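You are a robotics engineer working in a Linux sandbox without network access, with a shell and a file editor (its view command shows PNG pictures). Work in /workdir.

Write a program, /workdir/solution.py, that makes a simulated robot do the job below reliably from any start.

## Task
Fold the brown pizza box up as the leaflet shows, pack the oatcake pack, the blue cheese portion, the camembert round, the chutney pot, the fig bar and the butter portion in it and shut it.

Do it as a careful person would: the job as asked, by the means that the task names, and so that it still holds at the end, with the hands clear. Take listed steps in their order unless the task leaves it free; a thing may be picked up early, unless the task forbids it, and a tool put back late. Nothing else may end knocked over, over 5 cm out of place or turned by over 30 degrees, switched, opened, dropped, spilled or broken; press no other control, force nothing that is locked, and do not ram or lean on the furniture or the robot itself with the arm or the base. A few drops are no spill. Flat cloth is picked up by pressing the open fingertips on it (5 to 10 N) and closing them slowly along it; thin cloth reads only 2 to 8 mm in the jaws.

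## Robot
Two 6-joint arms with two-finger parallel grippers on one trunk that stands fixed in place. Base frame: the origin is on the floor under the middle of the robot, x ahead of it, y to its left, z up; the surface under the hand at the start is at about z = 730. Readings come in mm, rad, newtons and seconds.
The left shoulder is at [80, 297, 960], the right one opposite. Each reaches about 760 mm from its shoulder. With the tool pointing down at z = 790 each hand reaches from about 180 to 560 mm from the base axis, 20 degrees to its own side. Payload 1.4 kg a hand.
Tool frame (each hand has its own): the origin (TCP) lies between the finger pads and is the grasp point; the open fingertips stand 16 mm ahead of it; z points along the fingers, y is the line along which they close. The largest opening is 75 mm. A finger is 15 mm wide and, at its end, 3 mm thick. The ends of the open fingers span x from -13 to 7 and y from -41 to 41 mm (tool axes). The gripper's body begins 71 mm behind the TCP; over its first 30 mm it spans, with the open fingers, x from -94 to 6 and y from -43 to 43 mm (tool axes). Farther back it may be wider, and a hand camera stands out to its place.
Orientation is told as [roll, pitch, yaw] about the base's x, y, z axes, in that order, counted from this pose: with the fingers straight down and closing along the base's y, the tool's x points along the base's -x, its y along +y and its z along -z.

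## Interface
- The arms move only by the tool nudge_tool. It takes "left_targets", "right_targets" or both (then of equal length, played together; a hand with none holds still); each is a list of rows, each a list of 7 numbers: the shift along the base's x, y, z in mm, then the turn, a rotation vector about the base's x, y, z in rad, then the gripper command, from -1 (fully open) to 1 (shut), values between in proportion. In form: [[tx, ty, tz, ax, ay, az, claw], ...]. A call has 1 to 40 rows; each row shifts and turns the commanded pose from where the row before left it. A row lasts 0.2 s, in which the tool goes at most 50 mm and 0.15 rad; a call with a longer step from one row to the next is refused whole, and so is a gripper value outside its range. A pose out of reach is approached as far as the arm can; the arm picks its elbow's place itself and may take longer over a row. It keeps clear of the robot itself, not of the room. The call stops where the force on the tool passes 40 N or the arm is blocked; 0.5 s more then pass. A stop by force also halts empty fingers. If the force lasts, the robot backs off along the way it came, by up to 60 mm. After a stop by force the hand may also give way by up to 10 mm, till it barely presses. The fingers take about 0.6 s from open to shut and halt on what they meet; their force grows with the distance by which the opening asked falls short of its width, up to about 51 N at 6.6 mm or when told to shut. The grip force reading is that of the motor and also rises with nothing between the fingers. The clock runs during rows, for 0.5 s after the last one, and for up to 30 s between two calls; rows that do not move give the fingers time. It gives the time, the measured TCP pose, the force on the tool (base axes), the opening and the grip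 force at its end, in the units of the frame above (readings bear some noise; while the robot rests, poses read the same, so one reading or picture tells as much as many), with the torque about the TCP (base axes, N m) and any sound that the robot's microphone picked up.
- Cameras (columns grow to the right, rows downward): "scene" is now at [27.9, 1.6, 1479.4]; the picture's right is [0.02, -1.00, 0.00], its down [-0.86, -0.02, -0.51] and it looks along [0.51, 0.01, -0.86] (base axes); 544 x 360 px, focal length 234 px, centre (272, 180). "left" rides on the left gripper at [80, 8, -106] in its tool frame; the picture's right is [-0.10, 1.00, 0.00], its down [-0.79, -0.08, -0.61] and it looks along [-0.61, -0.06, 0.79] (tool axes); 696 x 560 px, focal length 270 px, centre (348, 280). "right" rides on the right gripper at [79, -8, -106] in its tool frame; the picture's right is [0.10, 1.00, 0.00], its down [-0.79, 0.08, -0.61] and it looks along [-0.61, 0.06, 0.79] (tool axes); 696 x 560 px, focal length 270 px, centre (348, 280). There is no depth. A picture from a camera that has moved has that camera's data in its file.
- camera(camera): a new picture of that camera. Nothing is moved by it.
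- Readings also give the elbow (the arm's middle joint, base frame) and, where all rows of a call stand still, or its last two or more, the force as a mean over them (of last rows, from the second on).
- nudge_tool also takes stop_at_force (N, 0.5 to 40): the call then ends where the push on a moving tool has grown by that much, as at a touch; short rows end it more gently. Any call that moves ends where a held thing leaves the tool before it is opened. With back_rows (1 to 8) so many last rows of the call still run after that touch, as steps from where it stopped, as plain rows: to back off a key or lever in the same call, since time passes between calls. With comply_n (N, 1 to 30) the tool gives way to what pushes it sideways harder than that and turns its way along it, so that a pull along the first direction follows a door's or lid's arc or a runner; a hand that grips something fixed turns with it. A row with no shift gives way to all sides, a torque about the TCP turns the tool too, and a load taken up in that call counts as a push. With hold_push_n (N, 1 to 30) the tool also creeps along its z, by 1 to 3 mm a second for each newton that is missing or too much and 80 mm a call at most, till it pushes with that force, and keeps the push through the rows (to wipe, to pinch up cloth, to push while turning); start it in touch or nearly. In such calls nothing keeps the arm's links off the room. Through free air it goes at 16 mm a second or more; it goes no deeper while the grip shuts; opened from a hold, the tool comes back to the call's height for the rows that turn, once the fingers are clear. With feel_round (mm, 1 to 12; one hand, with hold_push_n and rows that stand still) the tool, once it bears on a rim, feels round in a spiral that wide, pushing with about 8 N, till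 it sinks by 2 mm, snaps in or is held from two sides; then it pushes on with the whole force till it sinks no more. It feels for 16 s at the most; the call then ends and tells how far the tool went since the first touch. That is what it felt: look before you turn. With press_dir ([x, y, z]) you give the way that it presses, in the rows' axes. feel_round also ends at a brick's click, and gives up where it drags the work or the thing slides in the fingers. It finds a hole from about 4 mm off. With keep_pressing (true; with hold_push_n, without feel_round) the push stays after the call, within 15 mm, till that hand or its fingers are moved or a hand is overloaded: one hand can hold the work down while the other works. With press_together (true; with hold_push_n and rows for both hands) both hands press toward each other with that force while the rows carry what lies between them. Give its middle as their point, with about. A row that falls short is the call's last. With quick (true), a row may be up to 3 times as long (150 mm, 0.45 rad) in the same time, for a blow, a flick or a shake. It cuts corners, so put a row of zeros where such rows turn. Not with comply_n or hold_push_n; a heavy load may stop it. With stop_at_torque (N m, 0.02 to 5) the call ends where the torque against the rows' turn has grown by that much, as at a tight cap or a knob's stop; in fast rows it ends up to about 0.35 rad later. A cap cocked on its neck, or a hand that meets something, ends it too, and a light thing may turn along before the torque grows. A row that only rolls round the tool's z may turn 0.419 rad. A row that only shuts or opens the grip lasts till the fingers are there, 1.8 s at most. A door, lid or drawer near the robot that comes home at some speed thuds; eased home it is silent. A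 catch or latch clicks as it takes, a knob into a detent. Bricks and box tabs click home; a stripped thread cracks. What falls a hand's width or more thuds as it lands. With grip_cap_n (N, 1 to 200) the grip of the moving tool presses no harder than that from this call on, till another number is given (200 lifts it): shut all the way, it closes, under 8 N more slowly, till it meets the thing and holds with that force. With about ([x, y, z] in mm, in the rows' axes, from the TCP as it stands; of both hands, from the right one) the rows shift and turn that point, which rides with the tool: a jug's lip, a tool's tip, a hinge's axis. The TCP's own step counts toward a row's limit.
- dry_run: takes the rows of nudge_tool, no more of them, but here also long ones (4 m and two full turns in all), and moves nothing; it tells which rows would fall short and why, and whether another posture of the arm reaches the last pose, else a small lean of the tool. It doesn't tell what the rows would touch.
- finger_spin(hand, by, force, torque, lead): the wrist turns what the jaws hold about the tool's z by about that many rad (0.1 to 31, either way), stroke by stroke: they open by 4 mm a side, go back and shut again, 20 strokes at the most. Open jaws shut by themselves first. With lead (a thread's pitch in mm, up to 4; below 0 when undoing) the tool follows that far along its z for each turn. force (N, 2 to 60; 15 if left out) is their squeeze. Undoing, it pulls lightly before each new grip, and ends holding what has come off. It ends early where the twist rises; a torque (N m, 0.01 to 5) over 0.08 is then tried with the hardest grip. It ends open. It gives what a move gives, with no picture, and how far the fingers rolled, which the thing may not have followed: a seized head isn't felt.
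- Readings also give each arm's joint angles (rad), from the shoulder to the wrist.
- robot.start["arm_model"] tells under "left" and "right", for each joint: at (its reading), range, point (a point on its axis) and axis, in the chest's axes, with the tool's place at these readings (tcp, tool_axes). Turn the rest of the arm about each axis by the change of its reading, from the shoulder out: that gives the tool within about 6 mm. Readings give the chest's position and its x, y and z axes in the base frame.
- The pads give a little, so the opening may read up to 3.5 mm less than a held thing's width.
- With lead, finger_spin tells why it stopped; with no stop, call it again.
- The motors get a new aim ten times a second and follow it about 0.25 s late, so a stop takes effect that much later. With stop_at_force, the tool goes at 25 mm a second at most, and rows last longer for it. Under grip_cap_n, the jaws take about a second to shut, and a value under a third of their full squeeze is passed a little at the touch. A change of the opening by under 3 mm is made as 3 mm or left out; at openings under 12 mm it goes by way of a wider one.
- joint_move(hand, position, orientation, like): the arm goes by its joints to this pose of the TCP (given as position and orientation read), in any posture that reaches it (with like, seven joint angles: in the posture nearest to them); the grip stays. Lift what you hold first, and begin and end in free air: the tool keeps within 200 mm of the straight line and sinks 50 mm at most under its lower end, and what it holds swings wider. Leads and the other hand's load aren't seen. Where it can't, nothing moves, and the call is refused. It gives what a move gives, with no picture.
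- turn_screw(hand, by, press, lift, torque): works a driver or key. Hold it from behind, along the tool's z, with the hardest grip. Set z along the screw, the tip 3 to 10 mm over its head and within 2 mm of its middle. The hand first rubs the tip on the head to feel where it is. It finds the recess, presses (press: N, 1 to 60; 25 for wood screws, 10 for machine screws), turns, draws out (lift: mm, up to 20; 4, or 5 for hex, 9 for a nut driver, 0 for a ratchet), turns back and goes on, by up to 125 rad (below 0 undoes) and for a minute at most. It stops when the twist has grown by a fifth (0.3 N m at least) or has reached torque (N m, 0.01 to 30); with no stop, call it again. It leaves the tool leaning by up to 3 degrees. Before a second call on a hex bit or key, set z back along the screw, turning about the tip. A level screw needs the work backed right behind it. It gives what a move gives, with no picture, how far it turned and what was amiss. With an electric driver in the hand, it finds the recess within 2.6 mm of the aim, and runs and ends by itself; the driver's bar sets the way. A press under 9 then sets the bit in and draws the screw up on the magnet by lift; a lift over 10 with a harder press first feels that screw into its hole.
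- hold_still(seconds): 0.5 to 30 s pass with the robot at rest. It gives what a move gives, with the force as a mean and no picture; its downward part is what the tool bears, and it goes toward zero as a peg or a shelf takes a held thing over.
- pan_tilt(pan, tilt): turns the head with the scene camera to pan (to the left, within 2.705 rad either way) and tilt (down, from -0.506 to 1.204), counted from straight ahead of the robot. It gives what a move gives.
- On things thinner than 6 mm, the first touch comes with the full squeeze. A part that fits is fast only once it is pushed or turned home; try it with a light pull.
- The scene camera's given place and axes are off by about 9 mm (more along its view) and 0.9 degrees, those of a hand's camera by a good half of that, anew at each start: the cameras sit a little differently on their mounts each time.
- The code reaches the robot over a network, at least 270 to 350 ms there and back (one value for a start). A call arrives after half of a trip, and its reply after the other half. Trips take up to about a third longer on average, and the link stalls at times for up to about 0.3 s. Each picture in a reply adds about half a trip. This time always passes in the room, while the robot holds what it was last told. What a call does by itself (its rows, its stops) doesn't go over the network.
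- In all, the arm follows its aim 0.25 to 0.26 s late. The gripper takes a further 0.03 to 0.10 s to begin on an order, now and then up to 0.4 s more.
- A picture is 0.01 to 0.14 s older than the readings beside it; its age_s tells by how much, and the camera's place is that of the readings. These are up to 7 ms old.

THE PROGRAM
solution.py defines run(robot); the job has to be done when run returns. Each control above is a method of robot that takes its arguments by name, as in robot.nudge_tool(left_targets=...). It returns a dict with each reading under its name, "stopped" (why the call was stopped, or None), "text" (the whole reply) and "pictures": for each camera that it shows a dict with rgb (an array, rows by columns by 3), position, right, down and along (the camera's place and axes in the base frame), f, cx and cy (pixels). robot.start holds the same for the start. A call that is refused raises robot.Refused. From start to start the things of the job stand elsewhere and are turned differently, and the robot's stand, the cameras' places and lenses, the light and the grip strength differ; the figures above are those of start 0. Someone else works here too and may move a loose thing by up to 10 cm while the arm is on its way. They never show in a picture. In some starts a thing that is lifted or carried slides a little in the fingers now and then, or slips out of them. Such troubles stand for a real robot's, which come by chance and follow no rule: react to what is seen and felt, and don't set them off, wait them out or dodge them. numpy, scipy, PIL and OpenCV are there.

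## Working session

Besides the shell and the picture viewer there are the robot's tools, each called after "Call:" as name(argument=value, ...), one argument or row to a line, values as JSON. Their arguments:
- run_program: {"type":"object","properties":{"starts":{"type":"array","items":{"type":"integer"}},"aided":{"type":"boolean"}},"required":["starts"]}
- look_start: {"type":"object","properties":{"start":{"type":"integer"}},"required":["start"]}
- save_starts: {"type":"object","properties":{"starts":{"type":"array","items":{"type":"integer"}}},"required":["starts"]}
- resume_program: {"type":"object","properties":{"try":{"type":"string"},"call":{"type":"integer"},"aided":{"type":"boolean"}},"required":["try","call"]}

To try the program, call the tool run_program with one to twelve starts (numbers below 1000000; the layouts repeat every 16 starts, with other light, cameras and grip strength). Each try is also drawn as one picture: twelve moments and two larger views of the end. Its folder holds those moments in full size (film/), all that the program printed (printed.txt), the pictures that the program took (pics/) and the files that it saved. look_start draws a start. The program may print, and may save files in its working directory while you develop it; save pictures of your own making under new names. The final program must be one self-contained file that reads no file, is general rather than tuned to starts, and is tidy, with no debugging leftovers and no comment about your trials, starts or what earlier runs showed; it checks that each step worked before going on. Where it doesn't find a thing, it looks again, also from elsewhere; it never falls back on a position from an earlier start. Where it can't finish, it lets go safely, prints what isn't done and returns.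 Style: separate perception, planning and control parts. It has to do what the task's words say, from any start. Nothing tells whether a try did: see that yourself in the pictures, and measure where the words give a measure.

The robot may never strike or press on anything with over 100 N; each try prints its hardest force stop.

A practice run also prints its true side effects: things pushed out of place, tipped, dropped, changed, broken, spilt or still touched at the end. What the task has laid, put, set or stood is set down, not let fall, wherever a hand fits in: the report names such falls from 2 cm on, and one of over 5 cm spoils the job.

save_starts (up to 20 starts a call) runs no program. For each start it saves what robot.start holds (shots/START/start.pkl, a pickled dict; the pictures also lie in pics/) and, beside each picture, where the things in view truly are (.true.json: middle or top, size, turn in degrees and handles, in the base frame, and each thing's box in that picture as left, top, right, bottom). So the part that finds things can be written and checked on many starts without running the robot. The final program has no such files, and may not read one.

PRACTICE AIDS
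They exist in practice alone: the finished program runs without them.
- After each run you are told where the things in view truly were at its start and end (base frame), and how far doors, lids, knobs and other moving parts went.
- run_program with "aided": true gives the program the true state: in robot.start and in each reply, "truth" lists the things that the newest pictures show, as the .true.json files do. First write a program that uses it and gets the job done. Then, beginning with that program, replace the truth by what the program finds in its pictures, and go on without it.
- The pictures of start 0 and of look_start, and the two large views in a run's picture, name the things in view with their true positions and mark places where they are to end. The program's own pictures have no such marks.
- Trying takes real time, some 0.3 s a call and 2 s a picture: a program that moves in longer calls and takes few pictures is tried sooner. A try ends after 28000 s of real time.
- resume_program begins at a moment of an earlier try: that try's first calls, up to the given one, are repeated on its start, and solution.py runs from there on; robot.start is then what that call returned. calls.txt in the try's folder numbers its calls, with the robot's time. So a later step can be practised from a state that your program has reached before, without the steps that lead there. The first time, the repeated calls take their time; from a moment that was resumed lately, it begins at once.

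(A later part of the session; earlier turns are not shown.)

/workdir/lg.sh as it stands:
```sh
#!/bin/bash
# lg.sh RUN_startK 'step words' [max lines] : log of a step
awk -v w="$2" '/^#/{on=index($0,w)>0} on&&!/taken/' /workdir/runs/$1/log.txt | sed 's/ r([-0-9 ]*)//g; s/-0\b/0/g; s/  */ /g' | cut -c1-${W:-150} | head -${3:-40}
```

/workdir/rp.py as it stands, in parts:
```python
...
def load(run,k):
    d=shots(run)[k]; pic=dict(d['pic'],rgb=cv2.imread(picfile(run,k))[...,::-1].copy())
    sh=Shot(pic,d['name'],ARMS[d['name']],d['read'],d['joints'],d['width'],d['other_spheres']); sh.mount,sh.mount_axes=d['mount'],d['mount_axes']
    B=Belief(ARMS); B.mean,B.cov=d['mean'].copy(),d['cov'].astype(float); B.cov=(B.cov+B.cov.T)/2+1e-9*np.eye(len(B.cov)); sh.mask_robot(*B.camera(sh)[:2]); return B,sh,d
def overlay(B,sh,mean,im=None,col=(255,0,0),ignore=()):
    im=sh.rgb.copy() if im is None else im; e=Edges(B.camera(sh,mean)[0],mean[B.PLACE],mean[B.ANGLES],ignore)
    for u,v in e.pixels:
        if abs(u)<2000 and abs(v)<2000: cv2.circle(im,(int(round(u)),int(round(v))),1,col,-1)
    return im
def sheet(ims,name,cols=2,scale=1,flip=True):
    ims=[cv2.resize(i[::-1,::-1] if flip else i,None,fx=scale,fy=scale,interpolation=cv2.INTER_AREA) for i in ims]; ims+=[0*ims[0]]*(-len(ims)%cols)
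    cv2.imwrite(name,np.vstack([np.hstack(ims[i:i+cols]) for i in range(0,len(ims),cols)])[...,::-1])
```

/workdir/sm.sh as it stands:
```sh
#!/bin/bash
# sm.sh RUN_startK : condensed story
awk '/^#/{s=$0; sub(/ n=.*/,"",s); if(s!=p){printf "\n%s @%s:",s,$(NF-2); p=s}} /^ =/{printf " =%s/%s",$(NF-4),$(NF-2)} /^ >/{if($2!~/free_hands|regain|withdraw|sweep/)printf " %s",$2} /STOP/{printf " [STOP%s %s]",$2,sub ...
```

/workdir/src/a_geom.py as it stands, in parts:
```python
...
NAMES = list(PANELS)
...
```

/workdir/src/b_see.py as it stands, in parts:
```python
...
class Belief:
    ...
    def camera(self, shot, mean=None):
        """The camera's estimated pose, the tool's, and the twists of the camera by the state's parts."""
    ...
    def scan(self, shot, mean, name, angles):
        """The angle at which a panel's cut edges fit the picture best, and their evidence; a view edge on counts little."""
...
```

```bash
cd /workdir; ./lg.sh 058_start34 "far ears" 16; echo; ./lg.sh 057_start11 roll 75 | tail -62
```

```text
# turn the far ears in n=113 t=329 cpu=10
 114 334s R(-1 -62 89) e(-1 -2 -3) f(0 0 1) w60 g0 | [414 -234 2]
 115 look25 r ok 0.80/66 (412 -235 2) err(-2 -1 0) FBE+13 | [414 -234 2]
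 > pin (-80 146) (-56 -64 -72 -80)
 116 340s L(-87 157 -12) e(-7 11 -15) f(0 0 -7) w50 g0 R(-1 -72 89) e(-1 -2 -3) f(0 0 1) w60 g0 | inner=19 FS=83 [398 -231 2 t31]
 117 look26 r REJECT 0.32/-46 (409 -228 3) err(15 1 2) rim+5 inner+6 FS+12 FBE+13 | inner=16 FS=77 [394 -229 1 t32]
 > free_hands
 > withdraw left
 118 346s L(-91 155 78) e(-2 -3 1) f(0 2 1) w75 g0 | inner=20 FS=74 [393 -228 -3]
 > withdraw right
 119 349s R(-3 -72 126) e(-1 0 -3) f(0 0 2) w75 g0 | [393 -228 -3]
 120 353s L(-97 609 198) e(-2 1 -2) f(0 0 3) w75 g0 | [393 -228 -3]
 > search
 121 357s R(-33 -32 252) e(-1 2 -3) f(0 0 4) w60 g0 | [393 -228 -3]
 122 look27 r ok 0.77/142 (391 -228 -3) err(-2 0 0) FS+14 FFE+13 FBE+13 | [393 -228 -3]
 INTERRUPTED box not where expected ['far_ears:1464', 'ears:1454', 'confirm:1132']

 111 330s L(-82 140 8) e(-2 -6 5) f(1 1 -13) w50 g0 R(0 -71 90) e(0 -1 -2) f(0 0 0) w60 g0 | rim=4 inner=17 NS=78 NFE=81 NBE=81 FS=86 FFE=65 FBE=78 [4
 112 look0 r ok 0.78/51 (408 -240 1) err(-7 1 0) | [415 -241 1]
 > turn_ear far front ear
 113 340s R(55 112 21) e(-1 0 -3) f(0 0 0) w2 g22 | [415 -241 1]
 114 343s R(73 57 22) e(0 -2 -2) f(0 0 0) w2 g21 | front=3 FS=88 FFE=148 [418 -239 2 t4]
 115 356s R(75 56 22) e(2 -3 -2) f(0 1 0) w2 g20 | [418 -239 2 t4]
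 116 359s R(52 93 21) e(0 -2 -2) f(0 0 0) w2 g22 | front=0 FFE=90 [418 -239 2]
 117 361s R(53 95 72) e(1 -1 -4) f(0 0 3) w28 g0 | [418 -240 2]
 front=0.4 rim=4.1 inner=17.0 NS=77.6 FS=86.2 NFE=80.8 FFE=89.4
 118 367s L(-87 585 219) e(11 -27 19) f(-2 5 -25) w50 g0 | [421 -243 1]
 119 371s R(-29 -20 81) e(1 0 -1) f(0 0 -1) w60 g0 | [421 -243 1]
 120 look1 r ok 0.84/71 (415 -245 2) err(-6 -2 1) | [421 -243 1]
 > grip_side far side -10 6
 121 376s R(95 -11 27) e(1 -1 4) f(1 0 -1) w3 g51 | FS=92 [422 -244 2]
 122 378s R(95 -11 74) e(1 -1 -2) f(-1 0 3) w30 g0 | FS=88 [422 -244 2]
 123 381s R(-30 -21 80) e(0 -1 -2) f(0 1 2) w60 g0 | [422 -244 2]
 124 look2 r ok 0.81/68 (416 -243 2) err(-6 1 0) | [422 -244 2]
 > grip_side near side -45 0 22
 125 385s R(-93 -46 24) e(1 -1 1) f(0 1 -2) w2 g51 | NS=89 [424 -245 2]
 > regain left
 126 386s | [424 -245 2]
 127 390s L(-8 223 71) e(-3 -2 -1) f(0 1 2) w0 g37 R(-92 -47 24) e(2 -2 1) f(-1 1 -18) w2 g52 | [408 -163 0]
 128 look3 r ok 0.72/28 (403 -164 1) err(-5 -1 1) | [408 -163 0]
 129 look4 l ok 0.80/103 (403 -165 0) err(-5 -2 0) | [408 -163 0]
 130 393s L(-7 218 39) e(-2 1 -1) f(0 -1 0) w0 g38 | [408 -163 0]
 front=0.1 rim=4.6 inner=17.0 NS=89.5 NFE=81.2
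 131 394s L(-9 212 5) e(-4 1 -1) f(1 -1 -1) w0 g38 | [408 -163 0]
 front=0.1 rim=4.7 inner=17.0 NS=89.5 NFE=81.2
 132 396s L(-6 193 4) e(-1 6 -2) f(0 -3 -2) w0 g38 | rim=7 [408 -163 0]
 front=0.0 rim=6.6 inner=18.4 NS=89.5 NFE=81.2 FFE=89.2
 133 398s L(-6 172 45) e(-1 -2 -5) f(0 -2 0) w0 g37 | front=16 rim=15 inner=30 [408 -163 0]
 front=16.3 rim=15.3 inner=29.7 NS=89.9 NFE=81.4 FFE=89.2
 134 400s L(-6 143 72) e(-1 4 -8) f(-1 -2 1) w0 g38 | front=44 inner=32 NFE=86 [408 -163 0]
 front=43.7 rim=16.9 inner=32.4 NS=89.3 NFE=85.9 FFE=89.2
 135 401s R(-95 -45 24) e(2 0 1) f(0 0 0) w2 g51 | [408 -164 0]
 136 404s L(-7 145 71) e(-2 6 -9) f(-1 -1 3) w0 g37 R(-97 -49 24) e(0 -3 1) f(0 1 -20) w2 g51 | inner=28 [402 -131 -1]
 137 look5 r ok 0.93/38 (399 -132 -1) err(-3 -1 0) NFE-6 | [402 -131 -1]
 138 406s L(-8 105 83) e(-3 2 -3) f(0 -2 -2) w0 g38 | front=74 NFE=89 [402 -131 -1]
 front=74.1 rim=14.7 inner=28.7 NS=90.2 NFE=88.8 FFE=89.2
 139 408s L(-5 87 83) e(0 -3 2) f(0 0 -2) w28 g0 | front=86 inner=30 [402 -131 -1]
 front=85.6 rim=15.0 inner=30.2 NS=90.2 NFE=89.4 FFE=89.3
 140 409s L(-7 75 78) e(-2 -2 2) f(0 -1 -5) w56 g0 | front=90 rim=18 inner=35 [402 -131 -1]
 front=90.5 rim=17.9 inner=35.3 NS=90.2 NFE=90.0 FFE=90.0
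 141 411s L(-7 69 69) e(-2 -2 2) f(0 0 -6) w56 g0 | rim=26 inner=46 [402 -131 -1]
 front=90.5 rim=26.0 inner=46.1 NS=90.2 NFE=90.0 FFE=90.0
 142 412s L(-7 65 55) e(-2 1 -3) f(0 0 -6) w56 g1 | rim=44 inner=52 [402 -131 -1]
 front=90.5 rim=43.6 inner=52.5 NS=90.2 NFE=90.0 FFE=90.0
 143 413s L(-7 66 45) e(-2 0 -3) f(0 1 -6) w56 g1 | rim=62 [402 -131 -1]
 front=90.3 rim=61.7 inner=52.5 NS=90.2 NFE=89.8 FFE=89.8
 144 414s L(-7 72 32) e(-2 5 -5) f(0 1 -7) w54 g1 | rim=86 [402 -131 -1]
 front=89.4 rim=86.1 inner=51.7 NS=90.2 NFE=89.6 FFE=89.6
 145 416s L(-6 75 31) e(-1 3 -1) f(0 2 -6) w44 g2 | front=88 rim=89 [402 -131 -1]
 front=87.7 rim=89.1 inner=52.3 NS=90.2 NFE=89.5 FFE=89.5
 146 417s L(-6 80 27) e(-1 2 1) f(0 3 -6) w34 g2 | rim=95 inner=56 [402 -131 -1]
 front=88.4 rim=94.8 inner=56.0 NS=90.2 NFE=89.5 FFE=89.5
 > seat_tabs 6
 147 420s L(-6 96 21) e(-1 0 10) f(1 -2 -4) w8 g51 | front=90 rim=70 inner=110 [402 -131 -1]
 EXTRA 148 heard click, click
 148 423s L(-4 95 5) e(1 -1 -1) f(0 -1 -16) w9 g9 | rim=85 inner=96 [402 -131 -1]
 149 427s L(-2 95 74) e(3 -1 -2) f(-1 1 3) w36 g0 | [402 -131 -1]
 150 431s L(-106 502 201) e(-3 1 1) f(1 0 1) w36 g0 | [402 -131 -1]
 151 435s R(-91 -44 76) e(4 0 0) f(-1 0 2) w40 g0 | [414 -89 0]
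```

```bash
cd /workdir
for k in 32 38 41 44; do echo "== $k"; W=330 ./sm.sh 058_start$k | grep -v "far ears\|roll the"; done; cat src/b_see.py | sed -n 1,400p
```

```text
== 32

# find the things @n=0: search
# fold the near side up @n=13: =-0/0 drag =-0/0 lift =11/10 roll_up =28/28 bend_over =86/84
# fold the far side up @n=43: =-0/0 lift =5/5 carry grip_side =5/5 roll_up =27/24 bend_over =89/87
# turn the near ears in @n=72: pin turn_ear turn_ear
# lift the front strip @n=92: =0/1 lift =3/2 lift =8/7 roll_up =31/26
# END @FFE=89:
== 38

# find the things @n=0: search
# fold the near side up @n=15: =-0/0 drag =-0/0 lift =8/7 drag =8/7 roll_up =21/23 roll_up =35/37 bend_over =68/83 bend_over =65/83 bend_over =63/83
# fold the far side up @n=74: =-0/0 lift =4/5 carry grip_side =4/5 roll_up =10/10 lift =13/12 carry grip_side =12/12 roll_up =33/30 bend_over =90/88
# turn the near ears in @n=124: pin turn_ear turn_ear
# lift the front strip @n=144: =0/0 lift =5/6 roll_up =21/25
# END @FFE=-12:
== 41

# find the things @n=0: search
# fold the near side up @n=13: =-0/0 drag =-0/0 lift [STOP22 the force on the tool ] =1/1 roll_up =5/6 lift =14/15 roll_up =27/29 bend_over =84/82
# fold the far side up @n=62: =-0/0 lift =9/10 roll_up =34/31 bend_over =90/88
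# turn the near ears in @n=86: pin turn_ear turn_ear
# lift the front strip @n=107: =0/-0 lift =6/8 roll_up =26/31
# END @FFE=84:
== 44

# find the things @n=0: search
# fold the near side up @n=9: =0/0 drag =0/0 lift =12/12 roll_up =19/21 roll_up =30/32 bend_over =83/82
# fold the far side up @n=48: =-0/0 lift =7/9 roll_up =27/26 bend_over =87/88
# turn the near ears in @n=72: pin turn_ear turn_ear
# lift the front strip @n=92: =0/0 lift =5/7 roll_up =22/27
# END @FFE=-13:


# ==================================================================================== perception

def edge_samples(spacing=12.0):
    """Points along all cut edges and creases of the blank."""
    rows = []
    for index, panel in enumerate(PANELS.values()):
        corners = panel.outline
        winding = np.sign(cross(corners, np.roll(corners, -1, 0))[:, 2].sum())
        for k, (a, b) in enumerate(zip(corners, np.roll(corners, -1, 0))):
            count, along = int(round(norm(b - a) / spacing)), unit(b - a)
            for t in (np.arange(count) + 0.5) / max(count, 1):
                point, crease = a + (b - a) * t, k == len(corners) - 1
                joined = any(child.parent == panel.name and abs((point - child.hinge) @ child.out) < 0.7
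                             and abs(along @ child.out) < 0.1 for child in PANELS.values())
                if panel.parent and not joined:
                    rows.append([index, crease, *point, *along, *(winding * cross(along, UP))])
    rows = np.array(rows)
    return rows[:, 0].astype(int), rows[:, 1] > 0, rows[:, 2:5], rows[:, 5:8], rows[:, 8:11]


EDGE_PANEL, EDGE_IS_CREASE, EDGE_POINT, EDGE_ALONG, EDGE_OUT = edge_samples()
HULLS = [cv2.convexHull(p.outline[:, :2].astype('f4'))[:, 0] for p in PANELS.values()]


class Camera:
    def __init__(self, picture, position, axes):
        self.f, self.centre = picture['f'], np.array([picture['cx'], picture['cy']]) - 0.5
        self.position, self.axes = position, axes

    def project(self, points):
        local = (points - self.position) @ self.axes
        depth = np.maximum(local[..., 2:], 1e-3)
        return self.centre + self.f * local[..., :2] / depth, depth[..., 0]

    def on_plane(self, pixels, height):
        rays = np.concatenate([(pixels - self.centre) / self.f, np.ones_like(pixels[..., :1])], -1) @ self.axes.T
        return self.position + rays * (height - self.position[2]) / np.minimum(rays[..., 2:], -1e-3)


class Shot:
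    """A hand camera's picture, with the arm's state and a mask of what the robot doesn't cover."""

    def __init__(self, picture, name, arm, read, joints, width, other_spheres):
        self.picture, self.name, self.joints = picture, name, joints
        self.rgb = np.asarray(picture['rgb'])
        smooth = cv2.GaussianBlur(self.rgb.astype('f4'), (0, 0), 0.8)
        self.grey = cv2.GaussianBlur(np.log(self.rgb.astype('f4').mean(2) + 6), (0, 0), 0.7)
        self.hsv = cv2.cvtColor(smooth / 255, cv2.COLOR_RGB2HSV)
        self.colours = np.log(smooth + 12)
        self.colours -= 0.6 * self.colours.mean(2, keepdims=True)
        p, R = arm.pose(read)
        axes = Rotation.from_matrix(np.array([picture[k] for k in ('right', 'down', 'along')]).T).as_matrix()
        self.mount, self.mount_axes = R.T @ (picture['position'] - p), R.T @ axes
        self.width, self.other_spheres = width, other_spheres
        self.clear = None

    def mask_robot(self, camera, tool):
        covered = np.zeros(self.grey.shape, 'u1')
        parts = [[(x, y, z) for x in (-94, 10) for y in (-56, 56) for z in (-66, -135)]]
        for s in (-1, 1):
            parts.append([(x, s * (self.width / 2 + y), z) for z, low, thick in ((16, -6, 3), (-15, -30, 10), (-65, -94, 32))
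                          for x in (low, 7) for y in (0, thick)])
        for part in parts:
            pixels, _ = camera.project(tool[0] + np.array(part) @ tool[1].T)
            cv2.fillConvexPoly(covered, cv2.convexHull(np.clip(pixels, -5e3, 5e3).astype('i4')), 1)
        for (u, v), depth, radius in zip(*camera.project(self.other_spheres[:, :3]), self.other_spheres[:, 3]):
            if depth > 40 and max(abs(u), abs(v)) < 5e3:
                cv2.circle(covered, (int(u), int(v)), int(1.2 * radius * camera.f / depth), 1, -1)
        self.clear = cv2.erode(1 - covered, np.ones((15, 15)), borderValue=0).astype('f4')


def lookup(image, pixels):
    flat = np.clip(pixels, -9, 5e3).astype('f4').reshape(len(pixels), -1, 2)
    values = cv2.remap(image, flat, None, cv2.INTER_LINEAR, borderMode=cv2.BORDER_REPLICATE)
    return values.reshape(pixels.shape[:-1] + image.shape[2:])


def hidden_by_box(points, eye, turns, shifts, own=-1, ignore=()):
    """Which points have a panel between them and the eye."""
    hidden = np.zeros(len(points), bool)
    for k, hull in enumerate(HULLS):
        if NAMES[k] not in ignore:
            local, start = (points - shifts[k]) @ turns[k], (eye - shifts[k]) @ turns[k]
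            height = (local[:, 2] - CARD / 2) * np.sign(start[2] - CARD / 2)
            share = (CARD / 2 - start[2]) / np.where(height < 0, local[:, 2] - start[2], 1)
            crossing = start[:2] + (local[:, :2] - start[:2]) * share[:, None]
            sides, offsets = np.roll(hull, -1, 0) - hull, crossing[:, None] - hull
            inside = (sides[:, 0] * offsets[..., 1] - sides[:, 1] * offsets[..., 0]) / norm(sides, axis=1) > 0.3
            hidden |= (height < -1) & inside.all(1) & (own != k)
    return hidden


class Edges:
    """The box's edges as a camera would see them, and the traces of edges in the picture across each."""

    def __init__(self, camera, place, angles, ignore=(), only=None):
        self.camera = camera
        self.turns, self.shifts = turns, shifts = panel_poses(place, angles)
        R, angle = turns[EDGE_PANEL], np.asarray(angles)[EDGE_PANEL]
        middle, along, out = (np.einsum('nij,nj->ni', R, v) for v in (EDGE_POINT, EDGE_ALONG, EDGE_OUT))
        middle += shifts[EDGE_PANEL]
        sight = camera.position - middle
        face = np.sign((sight * R[:, :, 2]).sum(1))
        inset = EDGE_IS_CREASE * (face > 0) * CARD / 2 * np.tan(rad(np.clip(angle, 0, 120) / 2))
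        points = middle + R[:, :, 2] * (face * CARD / 2)[:, None] - out * inset[:, None]
        wanted = np.array([n not in ignore and (only is None or rides_on(n, only)) for n in NAMES])[EDGE_PANEL]
        lifted = points + R[:, :, 2] * face[:, None] * 0.5 - out * EDGE_IS_CREASE[:, None]
        keep = wanted & (camera.project(points)[1] > 25)
        keep[keep] = ~hidden_by_box(lifted[keep], camera.position, turns, shifts, EDGE_PANEL[keep], ignore)
        self.panel, self.points, self.along = EDGE_PANEL[keep], points[keep], along[keep]
        self.soft = (EDGE_IS_CREASE & (angle < 14))[keep]
        self.pixels, self.depth = camera.project(self.points)
        self.stroke = camera.project(self.points + self.along)[0] - self.pixels
        across = camera.project(self.points + out[keep])[0] - self.pixels
        self.normal = self.stroke[:, ::-1] * [1, -1] / (norm(self.stroke, axis=1)[:, None] + 1e-9)
        scale = (across * self.normal).sum(1)
        self.normal *= np.where(scale < 0, -1, 1)[:, None]
        self.step = np.where(self.soft, np.clip(0.55 * abs(scale), 0.45, 1.5), 0.6)
        cut_face_seen = (sight * out).sum(1) > 0.25 * norm(sight, axis=1)
        self.darkens = (cut_face_seen & ~EDGE_IS_CREASE)[keep]
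        self.telling = (np.minimum(abs((sight * R[:, :, 2]).sum(1)) / norm(sight, axis=1) / 0.2, 1) * ~EDGE_IS_CREASE)[keep]

    def trace(self, shot, reach):
        """Peaks of edge strength (0 to 1) within `reach` steps to either side of each sample."""
        offsets = np.arange(-reach - 16, reach + 17)
        line = self.pixels[:, None] + self.normal[:, None] * (self.step[:, None] * offsets)[..., None]
        length = norm(self.stroke, axis=1, keepdims=True) + 1e-9
        taps = (self.stroke * np.clip(6 * length, 3, 14) / length)[:, None] * np.linspace(-1, 1, 9)[:, None]
        profile = lookup(shot.grey, line[:, :, None] + taps[:, None]).mean(2)
        clear = lookup(shot.clear, line) > 0.5
        slope = gaussian_filter1d(profile, 1.7, order=1) * 6
        sharp = abs(slope) - 0.7 * abs(gaussian_filter1d(profile, 8, order=1)) * 6
        sharp *= np.where(self.darkens[:, None] & (slope > 0), 0.25, 1)
        valley = gaussian_filter1d(profile, 8) - gaussian_filter1d(profile, 3.2)
        valley -= 2.5 * abs(gaussian_filter1d(profile, 6, order=1))
        strength = np.where(self.soft[:, None], valley / 0.012, sharp / 0.05)
        peak = (strength > np.roll(strength, 1, 1)) & (strength >= np.roll(strength, -1, 1)) & (strength > 0) & clear
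        self.peaks = (peak * strength ** 2 / (1 + strength ** 2))[:, 16:-16]
        self.clear = clear[:, 16:-16]
        return self

    def support(self, blur):
        """For each sample and offset: how much edge lies near, and where its middle is."""
        offsets = np.arange(self.peaks.shape[1]) - self.peaks.shape[1] // 2
        weight, moment = (gaussian_filter1d(v, blur, mode='constant') * blur * 2.5 for v in (self.peaks, self.peaks * offsets))
        return weight, moment / (weight + 1e-9)

    def gradient(self):
        """How many steps each sample moves across itself for a twist (turn, shift) of its panel."""
        camera = self.camera
        slant = ((self.pixels - camera.centre) * self.normal).sum(1, keepdims=True)
        push = np.c_[camera.f * self.normal, -slant] @ camera.axes.T / (self.depth * self.step)[:, None]
        return np.c_[cross(self.points, push), push]


def evidence(weight, clear):
    """Log odds that a sample lies on an edge of the box."""
    return np.log(0.35 + 2.6 * np.minimum(weight, 1)) * clear


def twists(points, axes):
    return np.c_[axes, cross(points, axes)]


class Belief:
    """Gaussian estimate of the arms' errors, the box's place and its creases.

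    For each arm: joint offsets (6) and gains (6), tilt and shift of its foot (6), turn and shift of its
    camera (6). JITTER is the error of a single picture's camera pose."""

    ARM = {'right': slice(0, 24), 'left': slice(24, 48)}
    PLACE, ANGLES, JITTER = slice(48, 51), slice(51, 51 + len(NAMES)), slice(-6, None)

    def __init__(self, arms):
        self.arms = arms
        self.jitter = np.array([rad(0.15)] * 3 + [0.5] * 3)
        self.cov = np.diag(np.r_[np.ones(51), np.full(len(NAMES), 1e-3), self.jitter] ** 2)
        self.mean = np.zeros(len(self.cov))
        for name, where in self.ARM.items():
            arm = arms[name]
            p, _, points, axes = arm.chain(arm.solve(arm.middle, DOWN_POSE))
            root = np.diag(np.r_[rad([0.9] * 3 + [2.6] * 3), [0.009] * 6, rad([0.3, 0.5, 0.3]), [3.5] * 3, [rad(0.4)] * 3, [4.5] * 3])
            root[15:18, :6] = -cross(axes, p - points).T @ root[:6, :6]
            self.cov[where, where] = root @ root.T
            self.mean[where][13] = rad(-0.8)
        self.random = np.random.default_rng(0)

    place = property(lambda self: self.mean[self.PLACE])
    angles = property(lambda self: self.mean[self.ANGLES])

    def true_arm(self, name, mean=None):
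        """The arm as it truly stands, with the offsets and gains of its joints."""
        errors = (self.mean if mean is None else mean)[self.ARM[name]]
        return self.arms[name].moved(errors[12:15], errors[15:18]), errors[:6].copy(), errors[6:12].copy()

    def angle(self, name):
        return self.angles[NAMES.index(name)]

    def reset(self, where, values, spread):
        self.mean[where] = values
        self.cov[where, :] = self.cov[:, where] = 0
        index = np.arange(len(self.mean))[where]
        self.cov[index, index] = np.square(spread)

    def set_angle(self, name, value, spread):
        self.reset(self.ANGLES.start + NAMES.index(name), value, spread)

    def loosen(self, shift, yaw):
        """The box may have moved by about this much."""
        self.cov[self.PLACE, self.PLACE] += np.diag([shift, shift, yaw]) ** 2

    def camera(self, shot, mean=None):
        """The camera's estimated pose, the tool's, and the twists of the camera by the state's parts."""
        mean = self.mean if mean is None else mean
        mount = mean[self.ARM[shot.name]][18:] + mean[self.JITTER]
        arm, offsets, gains = self.true_arm(shot.name, mean)
        swing = shot.joints - arm.home
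        p, R, points, axes = arm.chain(shot.joints + offsets + gains * swing)
        camera = Camera(shot.picture, p + R @ (shot.mount + mount[3:]), R @ spin(mount[:3]) @ shot.mount_axes)
        joints, still = twists(points, axes), np.zeros((3, 3))
        moves = np.r_[joints, joints * swing[:, None], twists(arm.middle, np.eye(3)), np.c_[still, np.eye(3)],
                      twists(camera.position, R.T), np.c_[still, R.T]]
        return camera, (p, R), moves

    def jacobian(self, shot, edges, mean):
        gradient, moves = edges.gradient(), self.camera(shot, mean)[2]
        J = np.zeros((len(gradient), len(mean)))
        J[:, self.ARM[shot.name]] = -gradient @ moves.T
        J[:, self.JITTER] = -gradient @ moves[18:].T
        J[:, self.PLACE] = np.c_[gradient[:, 3:5], gradient @ rad(twists(edges.shifts[:1], UP[None])[0])]
        hinges, axes = (np.einsum('nij,nj->ni', edges.turns, [getattr(p, k) for p in PANELS.values()]) for k in ('hinge', 'axis'))
        creases = gradient @ rad(twists(hinges + edges.shifts, axes)).T * RIDES[edges.panel]
        J[:, self.ANGLES.start + 1:self.ANGLES.stop] = creases[:, 1:]
        return J

    def match(self, shot, mean, spread, tries, ignore=()):
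        """Slide the edge model onto the picture from many starting points around `mean`.

        `spread` scales their scatter. Gives the best one's score, state and covariance, and the share of
        the edges in view that were found."""
        edges = Edges(self.camera(shot, mean)[0], mean[self.PLACE], mean[self.ANGLES], ignore)
        if len(edges.points) < 10:
            return -np.inf, mean, self.cov, 0.0
        root = np.linalg.cholesky(self.cov + 1e-12 * np.eye(len(mean)))
        J = self.jacobian(shot, edges, mean) @ root
        inside = (abs(edges.pixels - edges.camera.centre) < edges.camera.centre + 20).all(1)
        basis = np.linalg.svd(J * inside[:, None], full_matrices=False)[2][:12]
        A, prior = J @ basis.T, np.linalg.solve(root, self.mean - mean)
        width = np.median(norm(A[inside], axis=1)) * spread if inside.any() else 0
        reach = int(np.clip(4 * width, 14, 130))
        edges.trace(shot, reach)
        states = self.random.normal(size=(tries, len(basis))) * spread * (np.arange(tries) > 0)[:, None]
        rows, outer = np.arange(len(A)), (A[:, :, None] * A[:, None]).reshape(len(A), -1)
        for blur in np.repeat([b for b in (12, 7, 4) if b < 0.6 * width] + [2.5, 1.7], 3):
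            weight, middle = edges.support(blur)
            index = np.clip(np.rint(states @ A.T).astype(int) + reach, 0, 2 * reach)
            trust = weight[rows, index] / (weight[rows, index] + 0.25) / (blur + 1) ** 2 * inside
            information = (trust @ outer).reshape(tries, len(basis), -1) + np.eye(len(basis))
            states = np.linalg.solve(information, ((trust * middle[rows, index]) @ A + basis @ prior)[..., None])[..., 0]
        index = np.clip(np.rint(states @ A.T).astype(int) + reach, 0, 2 * reach)
        scores = evidence(weight[rows, index], edges.clear[rows, index]).sum(1) - ((states - basis @ prior) ** 2).sum(1)
        best = scores.argmax()
        state = prior + basis.T @ (states[best] - basis @ prior)
        cov = root @ (np.eye(len(mean)) + basis.T @ (np.linalg.inv(information[best]) - np.eye(len(basis))) @ basis) @ root.T
        seen = edges.clear[rows, index[best]]
        found = (weight[rows, index[best]][seen] > 0.3).sum() / max(seen.sum(), 25)
        return scores[best], mean + root @ state, cov, found

    def settle(self, shot, mean, spread=1.2, tries=150, ignore=()):
        for k in range(3):
            score, mean, cov, found = self.match(shot, mean, spread * (1, 0.25, 0)[k], (tries, 20, 1)[k], ignore)
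        return score, mean, cov, found

    def accept(self, score, mean, cov, found):
        if found < 0.55 or score < 8:
            return False
        self.mean, self.cov = mean, cov
        self.reset(self.JITTER, 0, self.jitter)
        for arm in self.ARM.values():
            self.cov[arm, arm] += np.diag([rad(0.02)] * 6 + [0] * 9 + [0.1] * 3 + [0] * 6) ** 2
        return True

    def rough_places(self, shot, xs, ys, yaws, ignore, count=4):
        """The likeliest places of the box on a grid, by the picture's edges of each direction."""
        maps = []
        for heading in np.arange(12) * 15:
            u, v = np.meshgrid(np.arange(-9, 10), np.arange(-9, 10))
            along, across = u * cos(heading) + v * sin(heading), v * cos(heading) - u * sin(heading)
            bell = np.exp(-along ** 2 / 40 - across ** 2 / 4.5)
            kernels = (bell * across, bell * (across ** 2 - (bell * across ** 2).sum() / bell.sum()))
            step, valley = (cv2.filter2D(shot.grey, -1, (2 * k / abs(k).sum()).astype('f4')) for k in kernels)
            for strength in (abs(step) / 0.05, np.maximum(valley - 0.5 * abs(step), 0) / 0.02):
                near = cv2.dilate(strength ** 2 / (1 + strength ** 2) * shot.clear, np.ones((9, 9)))
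                maps.append((near - cv2.GaussianBlur(near, (0, 0), 16)) * shot.clear)
        maps, camera, results = np.array(maps), self.camera(shot)[0], []
        shifts = np.array([(x, y, 0) for x in xs for y in ys])
        for yaw in yaws:
            edges = Edges(camera, (xs.mean(), ys.mean(), yaw), self.angles, ignore)
            points = edges.points[::2] + (shifts - shifts.mean(0))[:, None]
            pixels = camera.project(points)[0]
            stroke = camera.project(points + edges.along[::2])[0] - pixels
            layer = np.rint(deg(np.arctan2(stroke[..., 1], stroke[..., 0])) / 15).astype(int) % 12 * 2 + edges.soft[::2]
            u, v = np.clip(pixels, 0, np.array(shot.grey.shape[::-1]) - 1).astype(int).T
            results.append(np.c_[shifts[:, :2], np.full(len(shifts), yaw), maps[layer.T, v, u].sum(0)])
        results, places = np.concatenate(results), []
        for _ in range(count):
            places.append(results[results[:, 3].argmax(), :3])
            results = results[(abs(results[:, :3] - places[-1]) > (20, 20, 7)).any(1)]
        return places

    def find(self, shot, xs, ys, yaws, doubtful=()):
        """Search a wide area for the box; tells whether it was found."""
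        shot.mask_robot(*self.camera(shot)[:2])
        results, mean, cov, ignore = [], self.mean, self.cov, riders(doubtful)
        for place in self.rough_places(shot, xs, ys, yaws, ignore):
            self.mean, self.cov = mean.copy(), cov.copy()
            self.reset(self.PLACE, place, (25, 25, 5))
            results.append(self.settle(shot, self.mean, 0.6, 400, ignore))
        self.mean, self.cov = mean, cov
        return self.accept(*max(results, key=lambda r: r[0]))

    def scan(self, shot, mean, name, angles):
        """The angle at which a panel's cut edges fit the picture best, and their evidence; a view edge on counts little."""
        camera, scores = self.camera(shot, mean)[0], []
        for angle in angles:
            trial = mean[self.ANGLES].copy()
            trial[NAMES.index(name)] = angle
            edges = Edges(camera, mean[self.PLACE], trial, only=name)
            scores.append(edges.telling @ evidence(edges.trace(shot, 8).support(3.0)[0][:, 8], edges.clear[:, 8]) if len(edges.points) else 0)
        return angles[np.argmax(scores)], max(scores)

    def track(self, shot, unknown=None, doubtful=()):
        """Update from a picture; tells whether the box was recognised.

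        `unknown` maps panels to the range in which their angle is sought; `doubtful` ones are left out."""
        shot.mask_robot(*self.camera(shot)[:2])
        ignore, cov = riders([*(unknown or {}), *doubtful]), self.cov.copy()
        fit = self.settle(shot, self.mean, ignore=ignore)
        if fit[3] < 0.72:
            self.loosen(20, 5)
            wider = self.settle(shot, self.mean, 1.0, 600, ignore)
            if wider[0] > fit[0] + 8:
                fit = wider
            else:
                self.cov = cov
        if unknown and fit[3] > 0.45:
            mean = fit[1]
            for name, (low, high) in unknown.items():
                angle, _ = self.scan(shot, mean, name, np.arange(low, high + 1, 2.5))
                self.set_angle(name, angle, 4)
                mean[self.ANGLES.start + NAMES.index(name)] = angle
            fit = self.settle(shot, mean, 0.1, 20, riders(doubtful))
        return self.accept(*fit)
```

```bash
cd /workdir; cat rp.py; grep -n -B3 "= near side 6" runs/058_start38/log.txt | sed 's/ r([-0-9 ]*)//g' | cut -c1-150
```

```text
"""replay logged shots: from rp import *; S=shots('052_start12'); B,sh,d=load(run,k)"""
import pickle,glob,numpy as np,cv2,os
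exec(''.join(open(f).read() for f in sorted(glob.glob('/workdir/src/*.py'))))
from functools import lru_cache
START=pickle.load(open('/workdir/shots/3/start.pkl','rb')); ARMS={h:Arm(START,h) for h in('left','right')}
@lru_cache(None)
def shots(run): return pickle.load(open(f'/workdir/runs/{run}/shots.pkl','rb'))
def picfile(run,k):
    d=shots(run)[k]; fs=sorted(glob.glob(f'/workdir/runs/{run}/pics/*.png')); fs=[f for f in fs if not os.path.basename(f).startswith('000')]
    return fs[k+len(fs)-len(shots(run))]
def load(run,k):
    d=shots(run)[k]; pic=dict(d['pic'],rgb=cv2.imread(picfile(run,k))[...,::-1].copy())
    sh=Shot(pic,d['name'],ARMS[d['name']],d['read'],d['joints'],d['width'],d['other_spheres']); sh.mount,sh.mount_axes=d['mount'],d['mount_axes']
    B=Belief(ARMS); B.mean,B.cov=d['mean'].copy(),d['cov'].astype(float); B.cov=(B.cov+B.cov.T)/2+1e-9*np.eye(len(B.cov)); sh.mask_robot(*B.camera(sh)[:2]); return B,sh,d
def overlay(B,sh,mean,im=None,col=(255,0,0),ignore=()):
    im=sh.rgb.copy() if im is None else im; e=Edges(B.camera(sh,mean)[0],mean[B.PLACE],mean[B.ANGLES],ignore)
    for u,v in e.pixels:
        if abs(u)<2000 and abs(v)<2000: cv2.circle(im,(int(round(u)),int(round(v))),1,col,-1)
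    return im
def sheet(ims,name,cols=2,scale=1,flip=True):
    ims=[cv2.resize(i[::-1,::-1] if flip else i,None,fx=scale,fy=scale,interpolation=cv2.INTER_AREA) for i in ims]; ims+=[0*ims[0]]*(-len(ims)%cols)
    cv2.imwrite(name,np.vstack([np.hstack(ims[i:i+cols]) for i in range(0,len(ims),cols)])[...,::-1])
85-# fold the near side up n=55 t=144 cpu=8
86-  56 146s R(-158 1 78) e(-3 1 0) f(0 -1 -3) w60 g0 |  [401 -243 0]
87-  57 look13 r ok 0.83/45 (394 -244 -1) err(-7 -1 -1)  |  [401 -243 0]
88: = near side 68 (true 83) over 1
--
97-# fold the near side up n=64 t=176 cpu=8
98-  65 178s R(-158 -1 78) e(-3 -1 -0) f(-0 0 -0) w60 g0 |  [404 -240 0]
99-  66 look14 r ok 0.85/54 (397 -242 -0) err(-7 -2 -0)  |  [404 -240 0]
100: = near side 65 (true 83) over 2
--
108-# fold the near side up n=72 t=207 cpu=9
109-  73 209s R(-158 -1 78) e(-3 -1 0) f(-0 0 -1) w60 g0 |  [406 -239 0]
110-  74 look15 r ok 0.82/49 (399 -241 -0) err(-7 -2 -0)  |  [406 -239 0]
111: = near side 63 (true 83) over 3
```

```bash
cd /workdir; cat > t10.py <<'E'
from rp import *
ims=[]
for run,k in (('058_start38',13),('058_start44',12)):
    B,sh,d=load(run,k); m=d['after'].copy(); print(d['doubts'],m[B.ANGLES][NAMES.index('near side')],d['A']['near side'],B.camera(sh,m)[0].position,m[B.PLACE])
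    print([round(B.scan(sh,m,'near side',np.array([a]))[1]) for a in range(55,101,3)])
    ims+=[overlay(B,sh,m)]
sheet(ims,'v/a.png')
E
python3 t10.py
```

```text
{'near side': (55, 100)} 68.21339978330333 82.6 [ 257.48316825 -321.78971443  930.78200598] [ 393.62424651 -243.66622846   -0.9543712 ]
[-20, -19, -13, -8, 7, 4, -5, 1, 0, 1, 2, 6, -9, -9, -10, -10]
{'far side': (0, 48)} 82.1969181209363 81.0 [ 510.38409685 -291.92915548  924.95034808] [ 389.29825916 -220.51309813    1.47886959]
[-6, -6, -5, -2, 2, 6, 10, 11, 8, -1, -8, -9, -8, -9, -9, -10]
```

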